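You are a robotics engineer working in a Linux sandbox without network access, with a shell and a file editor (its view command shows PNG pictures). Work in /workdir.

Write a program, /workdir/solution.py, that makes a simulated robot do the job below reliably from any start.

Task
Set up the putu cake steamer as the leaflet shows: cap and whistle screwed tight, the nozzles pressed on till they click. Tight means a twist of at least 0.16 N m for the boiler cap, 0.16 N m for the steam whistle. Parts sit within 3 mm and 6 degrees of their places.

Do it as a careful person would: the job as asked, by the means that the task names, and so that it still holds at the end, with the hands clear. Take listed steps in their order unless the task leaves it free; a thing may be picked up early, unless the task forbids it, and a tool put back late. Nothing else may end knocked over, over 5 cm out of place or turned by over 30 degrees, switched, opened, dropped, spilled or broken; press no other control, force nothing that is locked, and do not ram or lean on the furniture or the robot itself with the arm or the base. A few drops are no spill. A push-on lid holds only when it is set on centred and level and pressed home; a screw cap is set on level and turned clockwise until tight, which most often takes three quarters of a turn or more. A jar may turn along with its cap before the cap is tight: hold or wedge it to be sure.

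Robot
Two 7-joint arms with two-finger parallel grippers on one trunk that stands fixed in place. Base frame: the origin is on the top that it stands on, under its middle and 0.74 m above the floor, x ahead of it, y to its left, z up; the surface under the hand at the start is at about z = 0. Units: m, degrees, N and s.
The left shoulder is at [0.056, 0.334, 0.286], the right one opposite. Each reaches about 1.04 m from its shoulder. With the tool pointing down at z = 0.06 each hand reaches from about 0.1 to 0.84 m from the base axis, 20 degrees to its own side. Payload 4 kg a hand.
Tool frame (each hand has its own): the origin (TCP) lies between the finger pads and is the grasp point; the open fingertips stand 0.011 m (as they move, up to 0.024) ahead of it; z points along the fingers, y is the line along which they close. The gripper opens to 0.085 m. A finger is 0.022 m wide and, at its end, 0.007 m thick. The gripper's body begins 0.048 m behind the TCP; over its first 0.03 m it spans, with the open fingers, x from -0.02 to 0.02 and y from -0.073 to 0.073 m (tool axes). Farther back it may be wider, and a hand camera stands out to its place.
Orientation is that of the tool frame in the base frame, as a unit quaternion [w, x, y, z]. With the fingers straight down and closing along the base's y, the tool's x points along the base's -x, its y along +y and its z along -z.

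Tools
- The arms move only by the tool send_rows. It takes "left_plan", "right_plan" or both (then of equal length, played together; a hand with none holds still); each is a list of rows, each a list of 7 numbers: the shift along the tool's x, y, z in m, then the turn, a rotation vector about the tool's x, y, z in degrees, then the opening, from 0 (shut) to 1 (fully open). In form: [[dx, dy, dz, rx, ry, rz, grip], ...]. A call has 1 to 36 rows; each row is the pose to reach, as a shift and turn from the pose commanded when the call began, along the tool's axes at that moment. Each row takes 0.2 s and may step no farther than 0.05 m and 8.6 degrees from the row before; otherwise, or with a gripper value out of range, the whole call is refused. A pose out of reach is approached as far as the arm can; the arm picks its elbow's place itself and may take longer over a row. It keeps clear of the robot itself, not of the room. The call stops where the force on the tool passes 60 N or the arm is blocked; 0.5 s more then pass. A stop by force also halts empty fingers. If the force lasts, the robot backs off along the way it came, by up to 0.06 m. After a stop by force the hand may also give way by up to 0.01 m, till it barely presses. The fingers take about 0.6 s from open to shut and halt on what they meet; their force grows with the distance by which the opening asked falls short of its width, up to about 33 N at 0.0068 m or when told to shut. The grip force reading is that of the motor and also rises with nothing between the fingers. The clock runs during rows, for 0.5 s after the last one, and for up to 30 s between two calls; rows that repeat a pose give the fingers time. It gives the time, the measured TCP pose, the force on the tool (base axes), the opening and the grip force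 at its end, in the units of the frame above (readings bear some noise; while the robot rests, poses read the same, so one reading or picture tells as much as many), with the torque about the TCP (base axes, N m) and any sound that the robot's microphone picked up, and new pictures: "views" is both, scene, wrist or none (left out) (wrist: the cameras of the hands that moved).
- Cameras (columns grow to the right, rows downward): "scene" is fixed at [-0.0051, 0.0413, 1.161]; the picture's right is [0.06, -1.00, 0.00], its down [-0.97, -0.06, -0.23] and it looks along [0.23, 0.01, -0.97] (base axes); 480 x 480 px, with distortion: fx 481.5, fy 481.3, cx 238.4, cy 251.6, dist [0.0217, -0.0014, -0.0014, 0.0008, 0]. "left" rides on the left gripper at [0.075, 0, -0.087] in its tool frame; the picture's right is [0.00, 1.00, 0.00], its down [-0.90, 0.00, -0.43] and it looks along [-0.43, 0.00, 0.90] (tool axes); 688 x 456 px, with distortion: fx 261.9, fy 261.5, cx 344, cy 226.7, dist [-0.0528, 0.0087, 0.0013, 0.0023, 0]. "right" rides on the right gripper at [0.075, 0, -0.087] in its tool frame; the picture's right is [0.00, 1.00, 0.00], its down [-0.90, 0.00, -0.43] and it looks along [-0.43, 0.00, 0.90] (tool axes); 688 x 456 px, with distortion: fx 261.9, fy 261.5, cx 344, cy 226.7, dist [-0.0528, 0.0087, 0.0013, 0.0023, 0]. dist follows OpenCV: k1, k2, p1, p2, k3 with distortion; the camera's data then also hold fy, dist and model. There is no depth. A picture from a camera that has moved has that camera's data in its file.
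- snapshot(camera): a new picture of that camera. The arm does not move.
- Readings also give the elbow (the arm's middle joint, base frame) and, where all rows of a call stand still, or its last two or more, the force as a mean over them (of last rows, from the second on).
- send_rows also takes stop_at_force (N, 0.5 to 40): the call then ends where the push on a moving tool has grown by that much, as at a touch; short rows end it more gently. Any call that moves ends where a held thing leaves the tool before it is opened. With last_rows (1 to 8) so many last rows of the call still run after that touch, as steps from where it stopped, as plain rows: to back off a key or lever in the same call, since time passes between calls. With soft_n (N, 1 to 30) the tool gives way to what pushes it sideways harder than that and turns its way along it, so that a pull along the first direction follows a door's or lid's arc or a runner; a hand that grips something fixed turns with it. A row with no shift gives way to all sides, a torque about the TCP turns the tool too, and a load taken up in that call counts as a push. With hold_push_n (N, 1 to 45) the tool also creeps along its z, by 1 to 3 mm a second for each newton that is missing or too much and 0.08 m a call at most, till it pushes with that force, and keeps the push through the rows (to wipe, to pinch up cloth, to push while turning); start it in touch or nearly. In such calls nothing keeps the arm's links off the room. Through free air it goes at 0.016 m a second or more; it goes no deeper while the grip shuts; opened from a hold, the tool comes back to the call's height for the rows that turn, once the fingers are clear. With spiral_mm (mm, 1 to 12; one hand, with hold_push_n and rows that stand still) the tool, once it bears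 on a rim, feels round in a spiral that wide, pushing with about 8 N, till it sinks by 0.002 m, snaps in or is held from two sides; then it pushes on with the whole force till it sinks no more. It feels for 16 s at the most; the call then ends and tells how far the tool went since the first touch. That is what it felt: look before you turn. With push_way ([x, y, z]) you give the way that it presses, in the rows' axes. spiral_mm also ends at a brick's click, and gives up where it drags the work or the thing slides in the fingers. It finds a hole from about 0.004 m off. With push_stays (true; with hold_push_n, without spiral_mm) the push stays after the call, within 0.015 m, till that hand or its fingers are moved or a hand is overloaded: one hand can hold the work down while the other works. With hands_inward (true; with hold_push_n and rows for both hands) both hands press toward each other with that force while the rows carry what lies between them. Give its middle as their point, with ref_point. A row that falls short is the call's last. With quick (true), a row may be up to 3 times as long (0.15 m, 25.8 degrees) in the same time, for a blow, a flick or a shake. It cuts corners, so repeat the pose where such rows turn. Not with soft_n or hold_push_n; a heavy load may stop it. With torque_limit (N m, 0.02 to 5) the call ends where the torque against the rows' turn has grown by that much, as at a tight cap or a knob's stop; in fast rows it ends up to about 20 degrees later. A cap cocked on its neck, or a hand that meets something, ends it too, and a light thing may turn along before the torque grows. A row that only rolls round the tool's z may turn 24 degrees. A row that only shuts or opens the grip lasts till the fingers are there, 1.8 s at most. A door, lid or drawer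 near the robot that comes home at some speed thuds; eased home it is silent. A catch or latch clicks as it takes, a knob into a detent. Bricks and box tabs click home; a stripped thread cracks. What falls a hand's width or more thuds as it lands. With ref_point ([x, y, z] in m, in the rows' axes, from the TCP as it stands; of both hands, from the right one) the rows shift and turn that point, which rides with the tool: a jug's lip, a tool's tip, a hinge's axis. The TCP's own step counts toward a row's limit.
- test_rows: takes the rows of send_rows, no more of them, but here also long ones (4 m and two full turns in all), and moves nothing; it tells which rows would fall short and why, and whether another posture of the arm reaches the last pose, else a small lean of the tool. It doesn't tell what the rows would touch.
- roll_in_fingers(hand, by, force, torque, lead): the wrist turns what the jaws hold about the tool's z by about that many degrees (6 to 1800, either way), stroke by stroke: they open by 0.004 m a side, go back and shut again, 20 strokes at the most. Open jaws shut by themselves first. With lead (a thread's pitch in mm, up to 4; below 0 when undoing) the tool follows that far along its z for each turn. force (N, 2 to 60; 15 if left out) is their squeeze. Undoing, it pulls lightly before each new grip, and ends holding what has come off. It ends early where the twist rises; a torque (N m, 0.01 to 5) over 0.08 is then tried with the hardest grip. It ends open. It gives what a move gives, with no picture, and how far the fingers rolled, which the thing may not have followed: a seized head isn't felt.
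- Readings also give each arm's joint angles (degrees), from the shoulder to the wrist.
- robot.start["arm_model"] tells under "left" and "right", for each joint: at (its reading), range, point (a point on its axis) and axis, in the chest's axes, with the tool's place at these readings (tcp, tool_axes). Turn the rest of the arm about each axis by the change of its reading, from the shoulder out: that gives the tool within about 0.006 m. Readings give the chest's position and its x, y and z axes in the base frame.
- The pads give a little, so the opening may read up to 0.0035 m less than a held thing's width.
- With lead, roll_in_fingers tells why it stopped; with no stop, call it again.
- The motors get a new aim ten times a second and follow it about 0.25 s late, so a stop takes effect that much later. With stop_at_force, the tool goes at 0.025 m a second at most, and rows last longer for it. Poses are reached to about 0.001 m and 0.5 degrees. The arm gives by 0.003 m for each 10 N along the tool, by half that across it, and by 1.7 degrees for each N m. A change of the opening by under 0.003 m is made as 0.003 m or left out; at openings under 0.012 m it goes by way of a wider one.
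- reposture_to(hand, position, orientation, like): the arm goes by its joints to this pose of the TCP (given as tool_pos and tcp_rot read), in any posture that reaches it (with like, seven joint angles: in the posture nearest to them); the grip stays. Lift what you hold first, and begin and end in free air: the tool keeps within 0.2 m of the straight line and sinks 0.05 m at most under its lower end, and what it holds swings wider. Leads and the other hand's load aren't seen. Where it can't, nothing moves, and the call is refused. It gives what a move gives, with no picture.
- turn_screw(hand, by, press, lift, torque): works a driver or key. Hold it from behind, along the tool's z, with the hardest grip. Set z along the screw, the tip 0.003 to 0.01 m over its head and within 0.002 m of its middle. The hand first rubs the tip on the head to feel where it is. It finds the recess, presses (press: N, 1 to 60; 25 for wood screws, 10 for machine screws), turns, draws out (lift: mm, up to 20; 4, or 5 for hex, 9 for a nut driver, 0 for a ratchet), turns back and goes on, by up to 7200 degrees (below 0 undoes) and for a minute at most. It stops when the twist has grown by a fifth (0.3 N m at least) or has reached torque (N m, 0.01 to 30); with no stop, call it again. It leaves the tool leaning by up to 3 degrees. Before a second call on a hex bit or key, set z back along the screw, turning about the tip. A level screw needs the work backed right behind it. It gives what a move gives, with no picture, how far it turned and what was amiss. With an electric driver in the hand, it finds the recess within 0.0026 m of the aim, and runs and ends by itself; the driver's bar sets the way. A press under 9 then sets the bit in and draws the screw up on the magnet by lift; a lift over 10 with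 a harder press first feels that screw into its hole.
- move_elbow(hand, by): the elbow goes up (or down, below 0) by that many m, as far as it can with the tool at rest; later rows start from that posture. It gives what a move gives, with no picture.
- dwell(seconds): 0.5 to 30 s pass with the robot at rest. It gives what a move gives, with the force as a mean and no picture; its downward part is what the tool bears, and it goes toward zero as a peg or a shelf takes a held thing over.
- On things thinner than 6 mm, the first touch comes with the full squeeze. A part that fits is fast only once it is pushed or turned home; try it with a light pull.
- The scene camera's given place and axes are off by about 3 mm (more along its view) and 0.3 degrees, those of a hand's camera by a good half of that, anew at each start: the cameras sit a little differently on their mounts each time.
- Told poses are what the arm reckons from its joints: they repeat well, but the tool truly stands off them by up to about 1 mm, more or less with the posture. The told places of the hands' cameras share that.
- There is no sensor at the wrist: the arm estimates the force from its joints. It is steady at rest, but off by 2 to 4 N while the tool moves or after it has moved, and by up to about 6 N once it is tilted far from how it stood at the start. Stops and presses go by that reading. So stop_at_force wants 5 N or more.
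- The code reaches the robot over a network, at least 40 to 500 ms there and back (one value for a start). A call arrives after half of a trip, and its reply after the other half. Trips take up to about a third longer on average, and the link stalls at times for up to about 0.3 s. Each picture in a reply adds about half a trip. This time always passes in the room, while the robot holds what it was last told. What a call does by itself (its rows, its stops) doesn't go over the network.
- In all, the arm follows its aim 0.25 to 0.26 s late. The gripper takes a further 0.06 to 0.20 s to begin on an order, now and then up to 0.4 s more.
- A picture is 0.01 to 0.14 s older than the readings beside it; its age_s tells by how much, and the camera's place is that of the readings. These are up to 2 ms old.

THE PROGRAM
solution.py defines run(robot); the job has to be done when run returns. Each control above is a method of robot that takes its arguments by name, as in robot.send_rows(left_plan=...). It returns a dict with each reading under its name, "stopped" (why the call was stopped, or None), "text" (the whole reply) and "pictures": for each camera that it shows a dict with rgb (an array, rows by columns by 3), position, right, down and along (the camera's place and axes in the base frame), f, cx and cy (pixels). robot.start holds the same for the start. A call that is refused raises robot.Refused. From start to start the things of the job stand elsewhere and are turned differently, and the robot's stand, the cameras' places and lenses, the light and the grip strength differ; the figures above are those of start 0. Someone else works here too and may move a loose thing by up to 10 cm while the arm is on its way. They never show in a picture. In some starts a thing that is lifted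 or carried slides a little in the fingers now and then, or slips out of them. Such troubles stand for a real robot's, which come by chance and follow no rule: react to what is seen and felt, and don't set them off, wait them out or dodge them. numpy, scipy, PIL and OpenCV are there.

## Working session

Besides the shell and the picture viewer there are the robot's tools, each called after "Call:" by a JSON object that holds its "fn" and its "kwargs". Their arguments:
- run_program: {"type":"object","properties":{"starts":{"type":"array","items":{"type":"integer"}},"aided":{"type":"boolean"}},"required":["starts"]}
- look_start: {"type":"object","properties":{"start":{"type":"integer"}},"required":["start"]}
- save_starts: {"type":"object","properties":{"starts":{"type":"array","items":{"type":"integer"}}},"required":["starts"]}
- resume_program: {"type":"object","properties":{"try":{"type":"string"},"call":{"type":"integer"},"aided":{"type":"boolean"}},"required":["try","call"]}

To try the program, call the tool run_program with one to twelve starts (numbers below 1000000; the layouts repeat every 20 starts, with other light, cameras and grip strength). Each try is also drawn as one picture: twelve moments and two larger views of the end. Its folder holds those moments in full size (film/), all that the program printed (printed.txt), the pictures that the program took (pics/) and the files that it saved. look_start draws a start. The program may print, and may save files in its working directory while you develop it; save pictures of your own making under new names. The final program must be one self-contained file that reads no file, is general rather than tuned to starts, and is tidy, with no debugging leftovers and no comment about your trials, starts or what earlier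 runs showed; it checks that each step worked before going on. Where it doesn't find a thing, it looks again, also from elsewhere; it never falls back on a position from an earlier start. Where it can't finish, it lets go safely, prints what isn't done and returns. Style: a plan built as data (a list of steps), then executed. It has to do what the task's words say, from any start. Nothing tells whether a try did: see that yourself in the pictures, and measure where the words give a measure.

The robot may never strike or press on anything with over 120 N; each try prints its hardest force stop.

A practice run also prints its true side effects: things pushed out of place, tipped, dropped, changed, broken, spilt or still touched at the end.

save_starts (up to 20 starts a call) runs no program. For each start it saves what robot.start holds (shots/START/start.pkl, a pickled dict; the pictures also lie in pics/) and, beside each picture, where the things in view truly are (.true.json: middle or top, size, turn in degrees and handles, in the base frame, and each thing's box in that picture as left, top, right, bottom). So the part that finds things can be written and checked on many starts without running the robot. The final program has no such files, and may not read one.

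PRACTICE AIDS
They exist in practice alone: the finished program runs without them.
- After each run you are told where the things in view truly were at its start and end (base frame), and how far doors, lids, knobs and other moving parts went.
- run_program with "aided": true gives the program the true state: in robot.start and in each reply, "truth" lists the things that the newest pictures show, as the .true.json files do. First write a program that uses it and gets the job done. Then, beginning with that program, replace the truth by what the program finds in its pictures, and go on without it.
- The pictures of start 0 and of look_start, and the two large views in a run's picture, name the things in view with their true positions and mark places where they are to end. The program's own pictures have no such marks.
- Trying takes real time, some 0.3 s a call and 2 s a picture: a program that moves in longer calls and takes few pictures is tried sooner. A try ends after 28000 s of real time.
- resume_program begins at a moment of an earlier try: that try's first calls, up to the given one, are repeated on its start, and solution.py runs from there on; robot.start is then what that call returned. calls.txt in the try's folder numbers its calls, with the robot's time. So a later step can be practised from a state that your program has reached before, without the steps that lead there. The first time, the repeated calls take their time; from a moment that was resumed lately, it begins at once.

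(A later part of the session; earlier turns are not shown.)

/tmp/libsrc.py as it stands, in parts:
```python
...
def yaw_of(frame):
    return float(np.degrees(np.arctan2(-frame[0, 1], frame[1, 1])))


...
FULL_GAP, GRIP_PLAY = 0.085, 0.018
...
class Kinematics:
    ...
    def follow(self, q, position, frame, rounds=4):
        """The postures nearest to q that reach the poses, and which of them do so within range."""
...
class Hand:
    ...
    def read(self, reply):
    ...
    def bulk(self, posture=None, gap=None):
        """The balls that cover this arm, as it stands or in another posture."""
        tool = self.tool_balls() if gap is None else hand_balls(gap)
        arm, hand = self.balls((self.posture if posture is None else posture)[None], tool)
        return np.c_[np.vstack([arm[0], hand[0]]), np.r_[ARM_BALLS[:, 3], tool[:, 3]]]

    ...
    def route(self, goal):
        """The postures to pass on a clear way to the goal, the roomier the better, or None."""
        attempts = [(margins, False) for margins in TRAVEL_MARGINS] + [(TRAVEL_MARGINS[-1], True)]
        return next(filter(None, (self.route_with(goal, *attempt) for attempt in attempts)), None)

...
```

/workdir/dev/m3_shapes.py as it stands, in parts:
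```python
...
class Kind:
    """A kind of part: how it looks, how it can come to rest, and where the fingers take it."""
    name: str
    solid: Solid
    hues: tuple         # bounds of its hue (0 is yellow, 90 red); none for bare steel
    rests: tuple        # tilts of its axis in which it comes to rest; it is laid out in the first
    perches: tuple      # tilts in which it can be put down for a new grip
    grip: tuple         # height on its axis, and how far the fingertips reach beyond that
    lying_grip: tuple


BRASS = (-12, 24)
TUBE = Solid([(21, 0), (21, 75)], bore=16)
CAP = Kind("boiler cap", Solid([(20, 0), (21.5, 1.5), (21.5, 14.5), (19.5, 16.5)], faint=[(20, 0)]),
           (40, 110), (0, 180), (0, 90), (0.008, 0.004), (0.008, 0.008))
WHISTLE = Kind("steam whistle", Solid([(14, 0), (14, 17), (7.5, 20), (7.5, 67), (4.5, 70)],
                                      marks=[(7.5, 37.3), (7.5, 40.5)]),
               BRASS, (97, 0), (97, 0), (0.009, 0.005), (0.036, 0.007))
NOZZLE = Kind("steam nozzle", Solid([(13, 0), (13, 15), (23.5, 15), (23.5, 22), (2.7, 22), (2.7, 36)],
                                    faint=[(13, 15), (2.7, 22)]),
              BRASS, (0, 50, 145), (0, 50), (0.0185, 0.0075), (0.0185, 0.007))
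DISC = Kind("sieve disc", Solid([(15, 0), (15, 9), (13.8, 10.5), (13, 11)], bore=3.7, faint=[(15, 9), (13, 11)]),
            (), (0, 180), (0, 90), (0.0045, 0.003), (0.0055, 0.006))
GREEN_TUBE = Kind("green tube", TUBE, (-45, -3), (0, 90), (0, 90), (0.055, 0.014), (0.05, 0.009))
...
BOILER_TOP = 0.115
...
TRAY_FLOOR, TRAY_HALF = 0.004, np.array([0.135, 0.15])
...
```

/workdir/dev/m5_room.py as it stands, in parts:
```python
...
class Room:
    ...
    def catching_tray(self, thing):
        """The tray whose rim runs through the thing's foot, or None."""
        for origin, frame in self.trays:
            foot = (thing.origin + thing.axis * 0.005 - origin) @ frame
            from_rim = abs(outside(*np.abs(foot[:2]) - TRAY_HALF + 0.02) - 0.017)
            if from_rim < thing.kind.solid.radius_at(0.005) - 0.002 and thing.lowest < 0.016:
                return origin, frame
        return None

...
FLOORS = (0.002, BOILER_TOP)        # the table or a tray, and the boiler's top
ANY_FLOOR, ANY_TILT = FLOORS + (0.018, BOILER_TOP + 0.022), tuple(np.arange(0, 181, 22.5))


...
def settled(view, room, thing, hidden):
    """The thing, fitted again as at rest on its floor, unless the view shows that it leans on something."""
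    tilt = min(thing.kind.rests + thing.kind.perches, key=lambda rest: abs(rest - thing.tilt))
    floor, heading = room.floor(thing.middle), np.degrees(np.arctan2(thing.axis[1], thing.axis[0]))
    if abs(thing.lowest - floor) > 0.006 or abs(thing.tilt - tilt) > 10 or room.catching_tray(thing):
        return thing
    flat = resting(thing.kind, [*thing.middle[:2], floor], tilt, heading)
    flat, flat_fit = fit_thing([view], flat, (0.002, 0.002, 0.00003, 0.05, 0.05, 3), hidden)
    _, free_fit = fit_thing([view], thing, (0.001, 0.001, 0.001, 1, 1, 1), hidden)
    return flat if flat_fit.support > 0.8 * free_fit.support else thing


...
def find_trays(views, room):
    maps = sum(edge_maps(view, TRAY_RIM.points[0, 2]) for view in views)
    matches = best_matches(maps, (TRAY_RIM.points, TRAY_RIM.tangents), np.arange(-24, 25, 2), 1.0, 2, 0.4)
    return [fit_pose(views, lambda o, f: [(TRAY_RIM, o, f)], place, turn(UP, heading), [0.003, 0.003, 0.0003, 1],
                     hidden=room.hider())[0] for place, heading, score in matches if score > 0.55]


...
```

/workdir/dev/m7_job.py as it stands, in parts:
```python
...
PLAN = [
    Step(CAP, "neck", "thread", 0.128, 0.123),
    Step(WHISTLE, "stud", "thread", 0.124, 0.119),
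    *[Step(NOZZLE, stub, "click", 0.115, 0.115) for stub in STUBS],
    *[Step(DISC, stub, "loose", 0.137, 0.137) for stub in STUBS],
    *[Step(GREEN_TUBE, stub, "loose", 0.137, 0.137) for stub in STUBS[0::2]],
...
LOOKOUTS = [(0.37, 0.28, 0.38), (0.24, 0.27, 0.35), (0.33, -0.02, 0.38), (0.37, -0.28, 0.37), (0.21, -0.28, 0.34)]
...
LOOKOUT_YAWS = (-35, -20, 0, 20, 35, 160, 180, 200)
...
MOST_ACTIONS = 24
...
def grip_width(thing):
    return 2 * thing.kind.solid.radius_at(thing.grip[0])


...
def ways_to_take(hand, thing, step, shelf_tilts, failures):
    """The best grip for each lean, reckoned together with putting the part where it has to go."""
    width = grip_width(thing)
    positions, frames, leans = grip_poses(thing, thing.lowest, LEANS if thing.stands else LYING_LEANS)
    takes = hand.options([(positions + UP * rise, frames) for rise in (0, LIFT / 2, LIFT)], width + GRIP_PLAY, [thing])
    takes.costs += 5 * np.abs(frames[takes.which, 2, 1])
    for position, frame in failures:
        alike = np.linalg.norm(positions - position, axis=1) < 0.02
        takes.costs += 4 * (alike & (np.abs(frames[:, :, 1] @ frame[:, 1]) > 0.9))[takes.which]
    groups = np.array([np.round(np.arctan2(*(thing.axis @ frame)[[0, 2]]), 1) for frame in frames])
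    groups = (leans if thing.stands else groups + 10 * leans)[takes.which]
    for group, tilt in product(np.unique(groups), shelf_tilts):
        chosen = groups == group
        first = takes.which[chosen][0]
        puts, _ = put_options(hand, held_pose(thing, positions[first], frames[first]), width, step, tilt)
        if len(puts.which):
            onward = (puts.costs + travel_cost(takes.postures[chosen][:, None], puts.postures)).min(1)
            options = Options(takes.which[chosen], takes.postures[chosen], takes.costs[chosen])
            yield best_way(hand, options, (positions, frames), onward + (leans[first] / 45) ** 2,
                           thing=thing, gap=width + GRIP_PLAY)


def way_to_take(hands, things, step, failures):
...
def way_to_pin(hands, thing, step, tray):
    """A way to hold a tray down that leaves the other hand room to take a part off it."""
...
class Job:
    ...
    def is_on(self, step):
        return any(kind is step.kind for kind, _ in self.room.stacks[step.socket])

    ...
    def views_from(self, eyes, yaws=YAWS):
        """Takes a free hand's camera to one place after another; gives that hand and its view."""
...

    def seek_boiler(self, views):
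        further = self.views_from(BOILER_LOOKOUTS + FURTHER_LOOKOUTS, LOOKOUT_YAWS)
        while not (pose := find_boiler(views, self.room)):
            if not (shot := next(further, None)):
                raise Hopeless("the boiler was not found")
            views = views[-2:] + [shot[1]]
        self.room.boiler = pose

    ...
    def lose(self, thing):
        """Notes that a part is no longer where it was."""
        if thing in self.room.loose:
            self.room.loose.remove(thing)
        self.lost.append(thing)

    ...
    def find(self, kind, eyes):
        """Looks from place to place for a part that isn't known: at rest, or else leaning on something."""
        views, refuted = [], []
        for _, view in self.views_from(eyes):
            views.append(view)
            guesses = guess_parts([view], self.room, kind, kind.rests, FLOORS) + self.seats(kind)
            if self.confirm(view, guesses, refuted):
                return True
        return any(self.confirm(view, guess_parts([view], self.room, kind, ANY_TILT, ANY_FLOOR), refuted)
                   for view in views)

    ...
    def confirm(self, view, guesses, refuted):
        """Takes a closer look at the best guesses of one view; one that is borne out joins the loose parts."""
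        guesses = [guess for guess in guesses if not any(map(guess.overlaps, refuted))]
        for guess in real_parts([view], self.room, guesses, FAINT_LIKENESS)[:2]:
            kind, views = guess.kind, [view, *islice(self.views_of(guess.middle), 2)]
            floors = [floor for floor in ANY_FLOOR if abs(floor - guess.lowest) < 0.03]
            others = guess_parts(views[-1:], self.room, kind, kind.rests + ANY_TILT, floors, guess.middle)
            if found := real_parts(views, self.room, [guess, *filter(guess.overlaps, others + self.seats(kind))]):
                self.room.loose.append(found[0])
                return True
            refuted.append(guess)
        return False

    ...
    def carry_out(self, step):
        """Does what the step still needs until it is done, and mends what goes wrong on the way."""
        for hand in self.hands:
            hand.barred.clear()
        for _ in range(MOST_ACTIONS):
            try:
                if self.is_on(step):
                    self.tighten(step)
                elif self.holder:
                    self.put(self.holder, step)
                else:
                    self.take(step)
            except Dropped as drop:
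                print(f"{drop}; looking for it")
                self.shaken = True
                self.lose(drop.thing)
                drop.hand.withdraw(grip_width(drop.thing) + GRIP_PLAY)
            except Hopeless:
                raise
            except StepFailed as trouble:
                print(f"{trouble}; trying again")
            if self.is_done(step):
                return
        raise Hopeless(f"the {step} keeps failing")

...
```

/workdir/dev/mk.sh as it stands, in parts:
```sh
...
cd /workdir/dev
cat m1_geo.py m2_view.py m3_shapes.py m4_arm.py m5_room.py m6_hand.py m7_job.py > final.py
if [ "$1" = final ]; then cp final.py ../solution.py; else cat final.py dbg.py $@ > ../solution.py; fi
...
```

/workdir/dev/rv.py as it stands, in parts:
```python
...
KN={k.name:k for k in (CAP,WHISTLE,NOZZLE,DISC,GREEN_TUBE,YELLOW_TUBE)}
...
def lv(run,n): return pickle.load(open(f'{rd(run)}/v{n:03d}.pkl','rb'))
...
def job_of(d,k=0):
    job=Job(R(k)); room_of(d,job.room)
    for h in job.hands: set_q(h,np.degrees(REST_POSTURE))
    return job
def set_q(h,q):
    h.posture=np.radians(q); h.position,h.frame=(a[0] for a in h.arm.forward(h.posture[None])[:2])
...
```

```bash
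cd /workdir/runs; sed -n '100,125p;431,452p' 024_start3/log.txt | cut -c1-250
```

```text
 221.1 #65   examine steam nozzle [0.309, 0.304] 0.7 TRUE err=[-0.4, 0.9, -1.5] tilt=0 yaw=158.0
 221.1 #65   examine steam nozzle [0.405, 0.298] 0.63 TRUE err=[-0.9, 1.0, -1.5] tilt=0 yaw=-53.0
 221.1 #65   examine steam nozzle [0.24, 0.266] 0.68 TRUE err=[-0.9, 0.1, -0.3] tilt=0 yaw=-178.0
 221.1 #65 way right cost 12.9 yaw 13 lean 8 [0.398, 0.1821, 0.0364]  steam whistle o=[434.4, 186.6, 20.0] a=[-0.961, -0.249, -0.122] TRUE err=[-1.2, 0.9, 0.7] tilt=97 yaw=-106.0 cpu 1.7
 224.0 #66     send r  [0.3977, 0.1819, 0.132] F [0.3, 1.0, -0.1] g 0.0329 q [59, 67, -2, 27, 7, 103, 133] 
 228.6 #67     send r {'stop_at_force': 8} [0.3978, 0.1819, 0.0363] F [0.6, 1.2, 0.1] g 0.0329 q [58, 72, -2, 34, 7, 91, 131] 
 229.7 #68     send r  [0.3978, 0.182, 0.0366] F [0.3, 1.3, 0.1] g 0.0161 q [58, 72, -2, 34, 7, 91, 131] 
 229.7 #69 look 14 right
 232.6 #70     send r  [0.3979, 0.1821, 0.1314] F [0.3, 0.3, 0.4] g 0.0161 q [58, 68, -3, 26, 8, 103, 132] 
 232.6 #70 took steam whistle o=[-38.7, 0.0, 12.0] a=[0.967, 0.0, 0.256]
 232.6 #70 way right cost 8.9 yaw -47 lean 105 [0.391, -0.1062, 0.1584]    cpu 0.1
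 237.0 #71     repo r  [0.3253, -0.2481, 0.3955] F [-0.6, 0.8, -0.8] g 0.0161 q [22, -5, 5, 95, 0, 90, 132] 
 237.0 #71 REFUSED reposture_to it found no way there; nothing moved
 239.8 #72     repo r  [0.3689, -0.1582, 0.2502] F [-0.7, 0.0, -0.7] g 0.0161 q [-2, 40, -20, 82, -16, 99, 130] 
 239.8 #72 REFUSED reposture_to it found no way there; nothing moved
 241.6 #73     repo r  [0.3928, -0.1398, 0.2176] F [-1.5, -0.9, -0.8] g 0.0161 q [-13, 62, -31, 75, -24, 104, 129] 
 241.6 #73 REFUSED reposture_to it found no way there; nothing moved
 242.9 #74     repo r  [0.4142, -0.1435, 0.2124] F [-1.4, -1.4, -1.0] g 0.0161 q [-20, 74, -38, 72, -27, 105, 128] 
 242.9 #74 REFUSED reposture_to it found no way there; nothing moved
 242.9 #74 FAIL put the right arm refused to move: it found no way there; nothing moved
 242.9 #74 way right cost 10.9 yaw -70 lean 8 [0.3672, -0.0126, 0.1482] shelf   cpu 0.1
 250.3 #75     repo r  [0.5059, -0.2225, 0.4568] F [-1.5, -0.9, -0.3] g 0.0161 q [3, -5, -4, 95, -11, 55, 82] 
 252.4 #76     repo r  [0.3822, -0.0563, 0.1976] F [-1.0, -0.2, 0.0] g 0.0156 q [35, 21, 0, 103, -9, 54, 81] 
 252.4 #77 look 15 right
 253.7 #78     send r  [0.3447, -0.07, 0.2078] F [-0.2, -0.2, -1.3] g 0.0156 q [36, 15, 0, 109, -9, 54, 79] 
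 253.7 #79 look 16 right
 669.5 #266 FIND sieve disc ('sieve disc o=[312.5, -436.6, 14.2] a=[-0.044, 0.015, -0.999]', 177, 'TRUE err=[-0.7, 0.5, -1.3] tilt=0 yaw=154.0') cpu 5
 669.5 #266 way right cost 17.3 yaw -90 lean 35 [0.3123, -0.4433, 0.0299]  sieve disc o=[312.5, -436.6, 14.2] a=[-0.044, 0.015, -0.999] TRUE err=[-0.7, 0.5, -1.3] tilt=0 yaw=154.0 cpu 0.8
 669.5 #266 way right cost 25.8 yaw -120 lean 0 [0.3123, -0.4365, 0.0389]  sieve disc o=[312.5, -436.6, 14.2] a=[-0.044, 0.015, -0.999] TRUE err=[-0.7, 0.5, -1.3] tilt=0 yaw=154.0 cpu 5.0
 679.8 #267     send r  [0.2183, -0.4191, 0.2738] F [1.1, -0.5, -0.1] g 0.048 q [-12, -19, 21, 127, -1, 69, 78] 
 682.0 #268     repo l  [0.2154, 0.3289, 0.389] F [0.5, 0.6, -0.1] g 0.0847 q [-1, -22, 0, 108, 0, 94, -68] 
 686.1 #269     repo r  [0.3125, -0.4433, 0.125] F [-0.9, 0.2, 0.4] g 0.048 q [-65, 34, -22, 116, -15, 58, 144] 
 686.1 #270 look 57 right
 686.1 #270   examine sieve disc [0.311, -0.435] 0.34 TRUE err=[-2.1, 1.6, -1.4] tilt=0 yaw=154.0
 686.1 #270   examine green tube [0.4, -0.285] 0.67 TRUE err=[-0.5, 2.0, -1.2] tilt=0 yaw=180.0
 686.1 #270   examine green tube [0.4, -0.201] 0.64 TRUE err=[-0.7, 2.5, -0.9] tilt=0 yaw=-21.0
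 686.1 #270   examine yellow tube [0.378, -0.357] 0.81 TRUE err=[-1.0, 1.1, -0.4] tilt=0 yaw=-39.0
 686.1 #270   examine yellow tube [0.317, -0.243] 0.76 TRUE err=[-1.2, 2.0, -1.1] tilt=0 yaw=129.0
 686.1 #270 way right cost 2.3 yaw -90 lean 12 [0.3118, -0.4354, 0.0307]  sieve disc o=[311.8, -435.9, 4.0] a=[-0.0, -0.0, 1.0] TRUE err=[-1.2, 1.1, -0.5] tilt=0 yaw=154.0 cpu 0.5
 688.1 #271     repo r  [0.3124, -0.4437, 0.1652] F [-1.1, -1.3, -0.8] g 0.048 q [-66, 29, -23, 114, -15, 65, 143] 
 690.5 #272     repo r  [0.3119, -0.4354, 0.1263] F [-0.6, 0.5, 0.3] g 0.048 q [-29, 17, 7, 128, -18, 43, 139] 
 691.5 #273     send r  [0.3118, -0.4354, 0.1262] F [-0.6, 0.4, 0.2] g 0.048 q [-29, 17, 7, 128, -18, 43, 139] 
 696.3 #274     send r {'stop_at_force': 8} [0.3118, -0.4357, 0.0311] F [-0.4, -0.6, 0.0] g 0.048 q [-35, 33, -1, 133, -26, 23, 149] 
 697.4 #275     send r  [0.3118, -0.4357, 0.031] F [-0.4, -0.6, 0.1] g 0.0 q [-35, 33, -1, 133, -26, 23, 149] 
 698.6 #276     send r  [0.3119, -0.4357, 0.031] F [-0.5, -0.6, 0.0] g 0.0485 q [-35, 33, -1, 133, -26, 23, 149] 
 700.1 #277     send r  [0.3111, -0.4355, 0.1263] F [0.5, -0.4, 0.4] g 0.0485 q [-28, 17, 7, 128, -17, 43, 139] 
 700.1 #277 FAIL take the fingers missed the sieve disc
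 701.3 #278     send r  [0.3111, -0.4355, 0.1262] F [0.5, -0.4, 0.4] g 0.0852 q [-28, 17, 7, 128, -17, 43, 139] 
```

```bash
cd /workdir/runs; sed -n '178,196p' 024_start1/log.txt | cut -c1-250; echo; sed -n '410,424p' 024_start7/log.txt | cut -c1-250
```

```text
 403.2 #120   examine steam nozzle [0.221, -0.022] 0.53 TRUE err=[0.8, -0.9, -0.9] tilt=0 yaw=174.0
 403.2 #120 check ok [0.1898, 0.0699, -0.7156] 2.2 TRUE err=[0.8, -0.9, -0.9] tilt=0 yaw=174.0
 403.2 #120 DONE steam nozzle on the stub 1
 403.2 #120 way left cost 2.1 yaw -165 lean -14 [0.3151, 0.2966, 0.0362]  steam nozzle o=[317.4, 296.6, 2.9] a=[-0.016, 0.028, 0.999] TRUE err=[0.1, 0.1, -1.1] tilt=0 yaw=166.0 cpu 0.9
 405.1 #121     send l  [0.2191, -0.0205, 0.2338] F [0.1, -2.1, -1.5] g 0.0654 q [58, 24, -2, 91, -7, 78, -27] 
 407.4 #122     repo l  [0.292, 0.0771, 0.4043] F [0.0, -1.2, -2.9] g 0.0654 q [46, -5, 4, 95, -6, 78, -28] 
 409.5 #123     repo l  [0.3148, 0.2972, 0.1308] F [0.2, -2.1, -1.2] g 0.0654 q [23, 20, 27, 124, -15, 52, -1] 
 409.5 #124 look 23 left
 409.5 #124   examine steam nozzle [0.317, 0.297] 0.6 TRUE err=[0.4, -0.2, -1.9] tilt=0 yaw=166.0
 409.5 #124   examine steam nozzle [0.24, 0.306] 0.55 TRUE err=[0.2, -0.0, -1.9] tilt=0 yaw=180.0
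 409.5 #124   examine steam nozzle [0.241, 0.44] 0.47 TRUE err=[0.8, -0.3, -1.5] tilt=0 yaw=180.0
 409.5 #124 way left cost 1.3 yaw -165 lean -14 [0.3154, 0.2962, 0.0354]  steam nozzle o=[317.6, 296.4, 2.1] a=[-0.014, 0.021, 1.0] TRUE err=[0.4, -0.2, -1.9] tilt=0 yaw=166.0 cpu 0.8
 411.6 #125     send l  [0.3151, 0.2966, 0.1303] F [0.3, -2.4, -1.0] g 0.0654 q [23, 20, 26, 125, -15, 52, -1] 
 416.4 #126     send l {'stop_at_force': 8} [0.3148, 0.2959, 0.0356] F [0.1, -0.6, -0.4] g 0.0654 q [16, 34, 19, 129, -25, 34, 9] 
 417.8 #127     send l  [0.3152, 0.2961, 0.0357] F [0.1, 0.1, -0.9] g 0.0 q [16, 34, 19, 129, -25, 34, 9] 
 419.2 #128     send l  [0.3151, 0.2961, 0.0356] F [0.2, 0.2, -0.8] g 0.0654 q [16, 34, 19, 129, -26, 34, 9] 
 420.8 #129     send l  [0.3152, 0.2966, 0.1307] F [-0.3, -0.2, -1.2] g 0.0654 q [24, 20, 28, 125, -16, 52, -1] 
 420.8 #129 FAIL take the fingers missed the steam nozzle
 421.8 #130     send l  [0.3152, 0.2965, 0.1306] F [-0.4, -0.3, -1.3] g 0.0851 q [24, 20, 28, 125, -15, 52, -1] 

 630.1 #253 FIND sieve disc ('sieve disc o=[190.8, -170.4, 13.7] a=[-0.014, 0.002, -1.0]', 179, 'TRUE err=[0.7, 0.7, -1.8] tilt=0 yaw=180.0') cpu 4
 630.1 #253 way right cost 20.7 yaw -165 lean -28 [0.1949, -0.1692, 0.0301]  sieve disc o=[190.8, -170.4, 13.7] a=[-0.014, 0.002, -1.0] TRUE err=[0.7, 0.7, -1.8] tilt=0 yaw=180.0 cpu 1.0
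 630.1 #253 way right cost 28.8 yaw -150 lean -15 [0.1869, -0.1726, 0.04]  sieve disc o=[190.8, -170.4, 13.7] a=[-0.014, 0.002, -1.0] TRUE err=[0.7, 0.7, -1.8] tilt=0 yaw=180.0 cpu 6.7
 642.2 #254     send r  [0.0972, -0.153, 0.273] F [-1.5, 1.0, 1.2] g 0.0484 q [82, -21, -3, 129, 5, 66, -42] 
 645.1 #255     repo r  [0.1949, -0.1693, 0.1255] F [-4.1, -1.8, 0.2] g 0.0484 q [36, 25, 1, 124, -11, 58, -12] 
 645.1 #256 look 55 right
 645.1 #256   examine sieve disc [0.191, -0.171] 0.5 TRUE err=[0.9, -0.3, -2.0] tilt=0 yaw=180.0
 645.1 #256 way right cost 2.7 yaw -165 lean -28 [0.1943, -0.1699, 0.0314]  sieve disc o=[190.2, -171.0, 4.0] a=[-0.0, -0.0, 1.0] TRUE err=[0.2, -0.0, -0.5] tilt=0 yaw=180.0 cpu 0.6
 646.9 #257     send r  [0.1942, -0.1703, 0.1265] F [-3.4, -0.5, 0.0] g 0.0484 q [36, 24, 1, 124, -11, 58, -12] 
 651.4 #258     send r {'stop_at_force': 8} [0.1942, -0.1701, 0.0313] F [-2.5, -2.7, -0.8] g 0.0484 q [35, 39, -1, 128, -14, 40, -8] 
 652.6 #259     send r  [0.1942, -0.1701, 0.0313] F [-2.5, -2.7, -0.7] g 0.0293 q [35, 39, -1, 128, -14, 40, -8] 
 652.6 #260 look 56 right
 655.5 #261     send r  [0.1937, -0.1697, 0.1264] F [-3.0, -0.8, -0.3] g 0.0293 q [36, 24, 0, 124, -11, 58, -13] 
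 655.5 #261 took sieve disc o=[9.1, -0.0, 26.1] a=[-0.466, 0.0, -0.885]
 655.5 #261 way right cost 1.3 yaw 180 lean -28 [0.23, 0.0547, 0.1642]    cpu 0.0
```

```bash
cd /workdir/runs; for d in 016_* 022_* 023_* 024_*; do echo "$d: slips $(grep -c -E 'FAIL (take|put) .*slipped' $d/log.txt) unsure $(grep -c UNSURE $d/log.txt) missed $(grep -c -E 'FAIL take .*missed' $d/log.txt) $(tail -1 $d/printed.txt | cut -c1-40)"; done; grep -h -B3 -E 'FAIL (take|put) .*slipped' 022_*/log.txt 023_*/log.txt 024_start5/log.txt | grep -E "left the tool|slipped" | cut -c1-170; sed -n '462,480p' 024_start7/log.txt | cut -c1-200
```

```text
016_start0: slips 0 unsure 0 missed 1 The steamer is set up.
016_start1: slips 0 unsure 0 missed 1 Not done: green tube on the stub 1; gree
016_start2: slips 0 unsure 0 missed 0 Not done: boiler cap on the neck; steam 
022_start2: slips 0 unsure 0 missed 1 The steamer is set up.
022_start3: slips 1 unsure 0 missed 0 Not done: sieve disc on the stub 4; gree
022_start4: slips 0 unsure 0 missed 0 The steamer is set up.
022_start5: slips 0 unsure 0 missed 0 Not done: steam whistle on the stud; ste
022_start6: slips 0 unsure 0 missed 0 The steamer is set up.
022_start7: slips 1 unsure 0 missed 0 Not done: steam nozzle on the stub 4; si
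023_start10: slips 0 unsure 0 missed 1 
023_start11: slips 0 unsure 0 missed 0 
023_start12: slips 0 unsure 0 missed 0 
023_start13: slips 0 unsure 0 missed 0 
023_start14: slips 1 unsure 0 missed 0 
023_start9: slips 1 unsure 0 missed 0 
024_start1: slips 0 unsure 0 missed 1 The steamer is set up.
024_start11: slips 0 unsure 0 missed 0 The steamer is set up.
024_start14: slips 0 unsure 0 missed 0 The steamer is set up.
024_start3: slips 0 unsure 4 missed 1 The steamer is set up.
024_start5: slips 3 unsure 0 missed 0 Not done: steam nozzle on the stub 4; si
024_start7: slips 0 unsure 4 missed 0 The steamer is set up.
 251.0 #70     send l  [0.3745, 0.2352, 0.0528] F [2.6, -0.5, -1.0] g 0.0 q [39, 32, 0, 138, 77, 24, 26] {'stopped': '6 (left hand): the held thing left the tool', '6 (le
 251.0 #70 FAIL take the steam whistle slipped out of the fingers
 541.3 #192 FAIL put the steam nozzle slipped out of the fingers
 379.6 #214 FAIL take the sieve disc slipped out of the fingers
  63.7 #22 FAIL take the sieve disc slipped out of the fingers
 481.1 #140     send l  [0.3316, 0.3506, 0.0778] F [-1.0, 0.6, -1.6] g 0.0 q [-11, 23, 8, 135, -30, 29, 136] {'stopped': '5 (left hand): the held thing left the tool', '5
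 483.4 #141 FAIL take the steam nozzle slipped out of the fingers
 771.2 #218 FAIL take the steam nozzle slipped out of the fingers
 828.6 #240     repo l  [0.1574, 0.1284, 0.2374] F [0.1, -2.7, 1.5] g 0.0 q [30, 5, -6, 122, -21, 71, -41] {'stopped': 'stopped (left hand): the held thing left the tool'
 831.0 #241 FAIL put the steam nozzle slipped out of the fingers
 691.2 #285     send r  [0.2295, 0.053, 0.1634] F [-1.8, -1.2, 2.1] g 0.0476 q [47, 32, -1, 98, -27, 65, -49] 
 692.7 #286     send r  [0.2297, 0.0529, 0.2581] F [-1.9, -1.7, -0.3] g 0.0476 q [47, 25, -1, 90, -25, 79, -56] 
 692.7 #287 look 62 right
 692.7 #287 boiler [258.1854, 13.6201, -0.1222] -177.84 sup 0.53 481 TRUE err=[0.2, -0.4, -0.1] tilt=0 yaw=-178.0
 692.7 #287   examine sieve disc [0.225, 0.054] 0.64 TRUE err=[0.5, -0.2, 0.5] tilt=0 yaw=150.0
 692.7 #287 check ok [-0.1345, -0.609, 0.1004] 2.0 TRUE err=[0.5, -0.2, 0.5] tilt=0 yaw=150.0
 692.7 #287 DONE sieve disc on the stub 3
 694.2 #288     send r  [0.2297, 0.053, 0.2583] F [-2.0, -1.7, -0.2] g 0.0853 q [47, 25, -1, 90, -25, 79, -56] 
 696.5 #289     repo r  [0.2458, -0.031, 0.3034] F [-1.5, 0.6, 0.8] g 0.0853 q [55, 2, -7, 106, 5, 65, -34] 
 696.5 #290 look 63 right
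 701.8 #291     repo r  [0.1718, -0.0764, 0.3954] F [-2.8, -0.6, 0.8] g 0.0853 q [63, -5, -3, 95, 0, 90, -87] 
 704.9 #292     repo r  [0.0504, -0.1807, 0.413] F [0.0, 0.0, 2.2] g 0.0853 q [71, -19, -18, 101, 0, 102, -133] 
 707.5 #293     repo r  [0.0503, -0.1806, 0.2334] F [-0.5, 0.8, 0.2] g 0.0853 q [72, -13, -23, 132, 0, 66, -139] 
 707.5 #294 look 64 right
 710.0 #295     repo r  [-0.0461, -0.18, 0.2734] F [-1.6, -1.2, -0.4] g 0.0853 q [106, -13, -24, 124, 2, 72, -114] 
 710.0 #296 look 65 right
 710.0 #296 confirm True 2 refuted []
 710.0 #296 FIND sieve disc ('sieve disc o=[63.7, -224.3, -0.3] a=[0.009, 0.005, 1.0]', 1, 'TRUE err=[-0.3, 0.7, -0.8] tilt=0 yaw=-146.0') cpu 5
 710.0 #296 way right cost 5.9 yaw 45 lean 35 [0.0686, -0.2195, 0.0265]  sieve disc o=[63.7, -224.3, -0.3] a=[0.009, 0.005, 1.0] TRUE err=[-0.3, 0.7, -0.8] tilt=0 yaw=-146.0 cpu 0.2
```

```bash
cd /workdir/dev; cp m*.py bak/; python - <<'E'
import re
def sub(f,a,b,n=1):
    s=open(f).read(); assert s.count(a)==n,(f,a,s.count(a)); open(f,'w').write(s.replace(a,b))
sub('m5_room.py','''        """The tray whose rim runs through the thing's foot, or None."""''','''        """The tray on whose rim the thing's foot sits, and may be caught, or None."""''')
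sub('m5_room.py','thing.lowest < 0.016:','thing.lowest < 0.024:')
sub('m3_shapes.py','(40, 110), (0, 180), (0, 90)','(40, 110), (0,), (0, 90)')
sub('m3_shapes.py','(), (0, 180), (0, 90)','(), (0,), (0, 90)')
sub('m3_shapes.py','# tilts of its axis in which it comes to rest; it is laid out in the first','# tilts of its axis in which it is looked for; it is laid out in the first')
sub('m5_room.py','tilt = min(thing.kind.rests + thing.kind.perches, key','tilt = min(thing.kind.rests + thing.kind.perches + (180,), key')
sub('m7_job.py','''    takes.costs += 5 * np.abs(frames[takes.which, 2, 1])
''','''    takes.costs += 5 * np.abs(frames[takes.which, 2, 1])
    if tray := hand.room.catching_tray(thing):      # gripped across the rim, it can't tip over it in a pull
        along_rim = tray[1][:, np.argmin(np.abs((thing.origin - tray[0]) @ tray[1])[:2] - TRAY_HALF)]
        takes.costs += 10 * (frames[takes.which, :, 1] @ along_rim) ** 2
''')
sub('m7_job.py','''    def seek_boiler(self, views):
''','''    def look_again(self, kind):
        """Finds the trays anew, and has the loose parts of a kind looked for anew."""
        room = self.room
        trays = find_trays([view for _, view in self.views_from(LOOKOUTS, LOOKOUT_YAWS)], room)
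        room.trays = max(trays, room.trays, key=len)
        for thing in [thing for thing in room.loose if thing.kind is kind]:
            self.lose(thing)

    def seek_boiler(self, views):
''')
sub('m7_job.py','''        for _ in range(MOST_ACTIONS):
            try:
                if self.is_on(step):
''','''        setbacks = 0
        for _ in range(MOST_ACTIONS):
            try:
                if setbacks >= 3 and not self.holder:
                    setbacks = 0
                    self.look_again(step.kind)
                elif self.is_on(step):
''')
sub('m7_job.py','''                print(f"{trouble}; trying again")
''','''                print(f"{trouble}; trying again")
                setbacks += 1
''')
E
cat mk.sh; ./mk.sh; cat t_pin.py; sed -n 1,228p m2_view.py | head -240
```

```text
#!/bin/bash
cd /workdir/dev
cat m1_geo.py m2_view.py m3_shapes.py m4_arm.py m5_room.py m6_hand.py m7_job.py > final.py
if [ "$1" = final ]; then cp final.py ../solution.py; else cat final.py dbg.py $@ > ../solution.py; fi
python -m py_compile ../solution.py && wc -l final.py
2027 final.py
from rv import *
lean=lambda f: round(float(np.degrees(np.arctan2(f[2,0],-f[2,2]))))
for run,k in (('018_start5',5),('019_start1',1)):
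  for clear in (0,1):
    d=lv(run,6); job=job_of(d,k); room=job.room
    thing=[t for t in room.loose if room.catching_tray(t)][0]; tray=room.catching_tray(thing)
    step=[s for s in PLAN if s.kind is thing.kind][-1]
    if clear: room.loose=[t for t in room.loose if t is thing or t.kind not in [s.kind for s in PLAN[:PLAN.index(step)+1]]]
    t0=time.time(); w=way_to_pin(job.hands,thing,step,tray)
    if not w: print(run,clear,'none'); continue
    print(run,clear,'pin',w.hand.name,round(w.cost,1),w.position,round(yaw_of(w.frame)),lean(w.frame),np.degrees(w.posture).round(),round(time.time()-t0,1), bool(w.hand.route(w.posture)))
    h=w.hand; h.gap=0; set_q(h,np.degrees(h.arm.follow(w.posture[None],w.position[None],w.frame[None],8)[0][0])); h.post=h.bulk()+[0,0,0,0.008]
    w=way_to_take([h.other],[thing],step,[]); w.hand.gap=grip_width(thing)+GRIP_PLAY
    print('   take',w.hand.name,round(w.cost,1),round(yaw_of(w.frame)),lean(w.frame),np.degrees(w.posture).round(),bool(w.hand.route(w.posture)))

# ---------------------------------------------------------------- pictures and edge fitting

FULL_GAP, GRIP_PLAY = 0.085, 0.018
CAMERA_IN_TOOL = np.array([0.075, 0.0, -0.087])
CAMERA_AXES_IN_TOOL = np.array([[0, 1, 0], [-0.9027, 0, -0.4303], [-0.4303, 0, 0.9027]])


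def fingertip(gap):
    """How far the fingertips stand ahead of the TCP at this opening."""
    link = 0.05715
    return 0.024 - link * (0.9954 - np.sqrt(1 - (gap / 2 / link - 0.096) ** 2))


def box_corners(xs, ys, zs):
    return [(x, y, z) for x in xs for y in ys for z in zs]


class View:
    """One picture of a hand's camera, with the pose and the opening of that hand."""

    def __init__(self, picture, gap, mount):
        self.rgb = picture["rgb"].astype(np.float32)
        self.lens = [picture["f"], picture["fy"], picture["cx"] - 0.5, picture["cy"] - 0.5, *picture["dist"]]
        told = np.array([picture[k] for k in ("right", "down", "along")])
        self.tool = Rotation.from_matrix(told.T @ CAMERA_AXES_IN_TOOL).as_matrix()
        self.tcp = np.array(picture["position"]) - self.tool @ CAMERA_IN_TOOL
        self.gap = gap
        smooth = cv2.GaussianBlur(self.rgb, (0, 0), 0.7)
        level = cv2.GaussianBlur(self.rgb.mean(2), (0, 0), 2) + 0.15 * np.percentile(self.rgb, 90)
        gx, gy = (cv2.Scharr(smooth, -1, i, 1 - i) / (32 * level[..., None]) for i in (1, 0))
        self.tensor = np.dstack([(gx * gx).sum(2), (gx * gy).sum(2), (gy * gy).sum(2)])
        self.remount(mount)

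    def remount(self, mount):
        """Applies the camera's shift and turn on its mount, both in the tool's axes."""
        self.eye = self.tcp + self.tool @ (CAMERA_IN_TOOL + mount[:3])
        self.axes = CAMERA_AXES_IN_TOOL @ (self.tool @ turn(mount[3:], 1)).T
        self.open = np.zeros(self.rgb.shape[:2], np.float32)
        self.open[3:-3, 3:-3] = 1
        for corners in self.gripper_blocks():
            hull = cv2.convexHull(self.project(self.tcp + np.array(corners) @ self.tool.T).astype(np.float32))
            cv2.fillConvexPoly(self.open, np.round(hull).astype(np.int32), 0)
        self.open = cv2.erode(self.open, np.ones((5, 5)))

    def gripper_blocks(self):
        half, tip = self.gap / 2, fingertip(self.gap)
        yield box_corners((-0.02, 0.02), (-0.07, 0.07), (-0.052, -0.075))
        for s in (-1, 1):
            joint = box_corners((-0.0195, 0.0195), (s * (half + 0.002), s * (half + 0.02)), [tip - 0.046])
            yield box_corners((-0.011, 0.011), (s * half, s * (half + 0.007)), (tip, tip - 0.038))
            yield box_corners((-0.008, 0.008), (s * half, s * (half + 0.015)), (tip - 0.004, tip - 0.046))
            yield joint + box_corners((-0.0195, 0.0195), (s * 0.006, s * 0.06), [-0.078])
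            yield box_corners((-0.014, 0.014), (s * (half + 0.005), s * (half + 0.036)), (tip - 0.04, -0.078))

    def project(self, points):
        f, fy, cx, cy, k1, k2, p1, p2, k3 = self.lens
        local = (points - self.eye) @ self.axes.T
        depth = np.maximum(local[..., 2], 0.4 * np.hypot(local[..., 0], local[..., 1]) + 1e-6)
        x, y = local[..., 0] / depth, local[..., 1] / depth
        r2 = x * x + y * y
        gain = 1 + r2 * (k1 + r2 * (k2 + r2 * k3))
        return np.stack([cx + f * (x * gain + 2 * p1 * x * y + p2 * (r2 + 2 * x * x)),
                         cy + fy * (y * gain + p1 * (r2 + 2 * y * y) + 2 * p2 * x * y)], -1)

    @staticmethod
    def sample(image, pixels, how=cv2.INTER_LINEAR):
        flat = pixels.reshape(-1, 2).astype(np.float32)
        rows = np.resize(flat, (len(flat) // 1024 + 1, 1024, 2))
        values = cv2.remap(image, rows, None, how).reshape(-1, *image.shape[2:])
        return values[:len(flat)].reshape(pixels.shape[:-1] + image.shape[2:])

    def sees(self, points):
        return self.sample(self.open, self.project(points)) > 0.99

    def colours(self, points):
        return self.sample(self.rgb, self.project(points))

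    def normals(self, points, tangents):
        along = unit(self.project(points + 1e-4 * tangents) - self.project(points))
        return np.stack([-along[..., 1], along[..., 0]], -1)

    def contrast(self, pixels, normals, how=cv2.INTER_LINEAR):
        """The picture's gradient along the normals, less the gradient square to them."""
        xx, xy, yy = np.moveaxis(self.sample(self.tensor, pixels, how), -1, 0)
        nx, ny = normals[..., 0], normals[..., 1]
        across = np.maximum(xx * nx * nx + 2 * xy * nx * ny + yy * ny * ny, 0)
        return np.sqrt(across) - np.sqrt(np.maximum(xx + yy - across, 0))

    def evidence(self, pixels, normals):
        """From 0 to 1: how clearly an edge with this normal runs through each pixel."""
        contrast = np.maximum(self.contrast(pixels, normals), 0) ** 2
        return contrast / (contrast + 0.04 ** 2)

    def grain(self):
        """The direction of the edge at each pixel, as a vector at twice its angle; short where it is faint."""
        xx, xy, yy = np.moveaxis(self.tensor, -1, 0)
        return np.dstack([xx - yy, 2 * xy]) * (self.open / (xx + yy + 0.05 ** 2))[..., None]

    def trace(self, pixels, normals, reach):
        """The distance along each normal to the likeliest edge within reach, and its weight."""
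        steps = np.arange(-reach - 0.5, reach + 0.6, 0.5)
        profile = self.contrast(pixels[:, None] + normals[:, None] * steps[:, None], normals[:, None],
                                cv2.INTER_CUBIC)
        before, here, after = profile[:, :-2], profile[:, 1:-1], profile[:, 2:]
        peaks = np.where((here >= before) & (here > after) & (here > 0.02), here, 0)
        best = np.argmax(np.sqrt(peaks) * np.exp(-(steps[1:-1] / reach) ** 2), 1)
        a, b, c, peak = (v[np.arange(len(best)), best] for v in (before, here, after, peaks))
        offset = steps[1:-1][best] + 0.25 * (a - c) / np.minimum(a - 2 * b + c, -1e-9)
        return np.where(peak > 0, offset, 0), peak ** 2 / (peak ** 2 + 0.04 ** 2)


class Outline:
    """A shape given by straight edges that are always in sight."""

    def __init__(self, segments, spacing):
        runs = [np.linspace(a, b, int(np.linalg.norm(b - a) / spacing) + 2) for a, b in segments]
        self.points = np.vstack(runs)
        self.tangents = np.vstack([np.tile(unit(run[-1] - run[0]), (len(run), 1)) for run in runs])

    def edges(self, _eye):
        return self.points, self.tangents


def visible_edges(view, shape, origin, frame, hidden=None):
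    """The shape's edge points and tangents that the view shows, in the shape's own axes."""
    points, tangents = shape.edges((view.eye - origin) @ frame)
    if hidden is not False:
        placed = origin + points @ frame.T
        shown = view.sees(placed)
        if hidden:
            shown &= ~hidden(view, placed)
        points, tangents = points[shown], tangents[shown]
    return points, tangents


@dataclass
class Fit:
    values: np.ndarray
    support: float
    count: int


def fit_edges(views, bodies, spread, start=None, reaches=(3, 2, 1.5, 1.5), hidden=None):
    """Fits the values that place some shapes to the edges in the views.

    bodies(values, view) lists (shape, origin, frame); spread tells how far each value is expected
    to be from zero. hidden(view, points) marks points that something else covers; if it is False,
    not even the gripper does. The result's support is the share of the edges that were found.
    """
    spread = np.asarray(spread, float)
    values = np.zeros(len(spread)) if start is None else np.array(start, float)
    support, count = 0.0, 0
    for reach in reaches:
        misses, weights, slopes = [], [], []
        for view in views:
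            nudged = [bodies(values + step, view) for step in np.diag(spread * 1e-3)]
            for i, (shape, origin, frame) in enumerate(bodies(values, view)):
                points, tangents = visible_edges(view, shape, origin, frame, hidden)
                if len(points) == 0:
                    continue
                placed = origin + points @ frame.T
                pixels, normals = view.project(placed), view.normals(placed, tangents @ frame.T)
                miss, weight = view.trace(pixels, normals, reach)
                moved = view.project(np.array([n[i][1] + points @ n[i][2].T for n in nudged]))
                slopes.append(((moved - pixels) * normals).sum(2).T * 1e3)
                misses.append(miss)
                weights.append(weight)
        if not misses:
            return Fit(values, 0.0, 0)
        miss, weight, slope = np.concatenate(misses), np.concatenate(weights), np.vstack(slopes)
        step = np.zeros(len(spread))
        for width in (reach / 1.5, reach / 2.5, reach / 3):
            trust = weight / (1 + ((miss - slope @ step) / width) ** 2) ** 2
            step = np.linalg.solve(slope.T @ (slope * trust[:, None]) + np.eye(len(spread)),
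                                   slope.T @ (miss * trust) - values / spread)
        values = values + step * spread
        support, count = float(np.mean(weight * np.exp(-((miss - slope @ step) / 0.9) ** 2))), len(miss)
    return Fit(values, support, count)


def best_shift(views, bodies, shifts, hidden=None):
    """The shift of the shapes that lays most of their edges on edges in the views, and that share."""
    total, count = np.zeros(len(shifts)), 0
    for view in views:
        for shape, origin, frame in bodies(view):
            points, tangents = visible_edges(view, shape, origin, frame, hidden)
            if len(points):
                placed = origin + points @ frame.T
                normals = view.normals(placed, tangents @ frame.T)
                total += view.evidence(view.project(placed + shifts[:, None]), normals).sum(1)
                count += len(points)
    return shifts[total.argmax()], total.max() / max(count, 1)


def grid(step, *half_sizes):
    axes = [np.arange(-round(h / step), round(h / step) + 1) * step for h in half_sizes]
    return np.stack(np.meshgrid(*axes, indexing="ij"), -1).reshape(-1, len(axes))


# Straight edges of one half of the open gripper, in mm in the tool frame.
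GRIPPER_EDGES = np.array([
    [[9.3, -42.5, 10.68], [-3.4, -42.5, 10.64]], [[-10.65, -42.5, -0.91], [-10.65, -42.5, -28.62]],
    [[10.84, -49.15, 5.88], [11.83, -48.6, -24.06]], [[11.08, -43.85, 5.95], [11.0, -43.96, -24.1]],
    [[10.98, -49.69, -26.58], [11.41, -46.01, -26.75]], [[6.48, -56.21, -2.74], [7.01, -55.87, -21.39]],
    [[17.15, -28.92, -49.58], [16.93, -17.36, -62.96]], [[11.87, -73.65, -42.38], [11.71, -71.75, -59.01]],
    [[10.2, -14.35, -48.36], [10.25, -9.15, -48.39]], [[10.26, -6.21, -48.83], [10.07, -1.01, -50.12]]]) / 1000
GRIPPER = Outline(np.vstack([GRIPPER_EDGES, GRIPPER_EDGES * [1, -1, 1]]), 0.0015)


def find_mount(views):
    """How a hand's camera sits on its mount, from pictures that show the hand's open fingers."""
    def gripper(mount, view):
        back = turn(mount[3:], 1).T
        origin = CAMERA_IN_TOOL - back @ (CAMERA_IN_TOOL + mount[:3])
        return [(GRIPPER, view.tcp + view.tool @ origin, view.tool @ back)]

    shifts, votes = grid(0.0007, 0.0063, 0.0063, 0.0063), []
    for view in views:
        view.remount(np.zeros(6))
        shift, _ = best_shift([view], lambda v: gripper(np.zeros(6), v), shifts @ view.tool.T, False)
        votes.append(-shift @ view.tool)
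    start = np.r_[np.median(votes, 0), 0, 0, 0]
    mount = fit_edges(views, gripper, [0.002] * 3 + [0.12] * 3, start, (4, 3, 2, 1.5), False).values
    for view in views:
        view.remount(mount)
    return mount
```

```bash
cd /workdir/dev; export OMP_NUM_THREADS=1; python - <<'E'
def sub(f,a,b,n=1):
    s=open(f).read(); assert s.count(a)==n,(f,a,s.count(a)); open(f,'w').write(s.replace(a,b))
sub('m5_room.py','''ANY_FLOOR, ANY_TILT = FLOORS + (0.018, BOILER_TOP + 0.022), tuple(np.arange(0, 181, 22.5))
''','''ANY_FLOOR = FLOORS + (0.018, BOILER_TOP + 0.022)
''')
sub('m3_shapes.py','''    lying_grip: tuple

''','''    lying_grip: tuple

    @property
    def any_tilt(self):
        """The tilts that can be told apart from afar, where a plain drum looks alike from both ends."""
        return self.rests + tuple(np.arange(22.5, 91 if len(self.solid.drums) < 3 else 181, 22.5))

''')
sub('m7_job.py','kind, ANY_TILT, ANY_FLOOR)','kind, kind.any_tilt, ANY_FLOOR)')
sub('m7_job.py','kind.rests + ANY_TILT, floors','kind.any_tilt, floors')
E
./mk.sh; python - <<'E'
from rv import *
for k in KN.values(): print(k.name, len(k.solid.drums), k.any_tilt)
E
cat > t_pin.py <<'E'
from rv import *
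lean=lambda f: round(float(np.degrees(np.arctan2(f[2,0],-f[2,2]))))
for run,n,k in (('024_start5',39,5),('019_start1',6,1)):
  for clear in (0,1):
    d=lv(run,n); job=job_of(d,k); room=job.room
    thing=[t for t in room.loose if room.catching_tray(t)][0]; tray=room.catching_tray(thing)
    step=[s for s in PLAN if s.kind is thing.kind][-1]
    if clear: room.loose=[t for t in room.loose if t is thing or t.kind not in [s.kind for s in PLAN[:PLAN.index(step)+1]]]
    t0=time.time(); w=way_to_pin(job.hands,thing,step,tray)
    if not w: print(run,clear,'none'); continue
    print(run,clear,'pin',w.hand.name,round(w.cost,1),w.position,round(yaw_of(w.frame)),lean(w.frame),np.degrees(w.posture).round(),round(time.time()-t0,1), bool(w.hand.route(w.posture)))
    h=w.hand; h.gap=0; set_q(h,np.degrees(h.arm.follow(w.posture[None],w.position[None],w.frame[None],8)[0][0])); h.post=h.bulk()+[0,0,0,0.008]
    w=way_to_take([h.other],[thing],step,[]); w.hand.gap=grip_width(thing)+GRIP_PLAY
    print('   take',w.hand.name,round(w.cost,1),round(yaw_of(w.frame)),lean(w.frame),np.degrees(w.posture).round(),bool(w.hand.route(w.posture)))
E
python t_pin.py
```

```text
2032 final.py
boiler cap 1 (0, np.float64(22.5), np.float64(45.0), np.float64(67.5), np.float64(90.0))
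steam whistle 2 (97, 0, np.float64(22.5), np.float64(45.0), np.float64(67.5), np.float64(90.0))
steam nozzle 3 (0, 50, 145, np.float64(22.5), np.float64(45.0), np.float64(67.5), np.float64(90.0), np.float64(112.5), np.float64(135.0), np.float64(157.5), np.float64(180.0))
sieve disc 2 (0, np.float64(22.5), np.float64(45.0), np.float64(67.5), np.float64(90.0))
green tube 1 (0, 90, np.float64(22.5), np.float64(45.0), np.float64(67.5), np.float64(90.0))
yellow tube 1 (0, 90, np.float64(22.5), np.float64(45.0), np.float64(67.5), np.float64(90.0))
024_start5 0 pin left 8.4 [0.323 0.372 0.03 ] 60 38 [-46.  37. -22. 111.  -9.  66. 150.] 4.1 True
   take right 5.2 0 12 [ 69.  52.   0.  59. -12.  74. 116.] True
024_start5 1 pin left 8.4 [0.323 0.372 0.03 ] 60 38 [-46.  37. -22. 111.  -9.  66. 150.] 3.9 True
   take right 5.2 0 12 [ 69.  52.   0.  59. -12.  74. 116.] True
019_start1 0 pin left 5.4 [ 0.315 -0.181  0.03 ] -30 -20 [ 52.  40. -29.  94.  48.  44. 103.] 7.8 True
   take right 2.4 -90 24 [ 10.  24.   6. 112. -36.  49. 111.] True
019_start1 1 pin left 5.4 [ 0.315 -0.181  0.03 ] -30 -20 [ 52.  40. -29.  94.  48.  44. 103.] 6.2 True
   take right 2.4 -90 24 [ 10.  24.   6. 112. -36.  49. 111.] True
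```

```bash
cd /workdir/dev; export OMP_NUM_THREADS=1; python - <<'E'
def sub(f,a,b,n=1):
    s=open(f).read(); assert s.count(a)==n,(f,a,s.count(a)); open(f,'w').write(s.replace(a,b))
sub('m3_shapes.py','''        """The tilts that can be told apart from afar, where a plain drum looks alike from both ends."""
        return self.rests + tuple(np.arange(22.5, 91 if len(self.solid.drums) < 3 else 181, 22.5))
''','''        """All tilts that can be told apart from afar, where a plain drum looks alike from both ends."""
        return sorted({*self.rests, *np.arange(0, 181 if self in (WHISTLE, NOZZLE) else 91, 22.5)})
''')
E
./mk.sh
```

```text
2032 final.py
```

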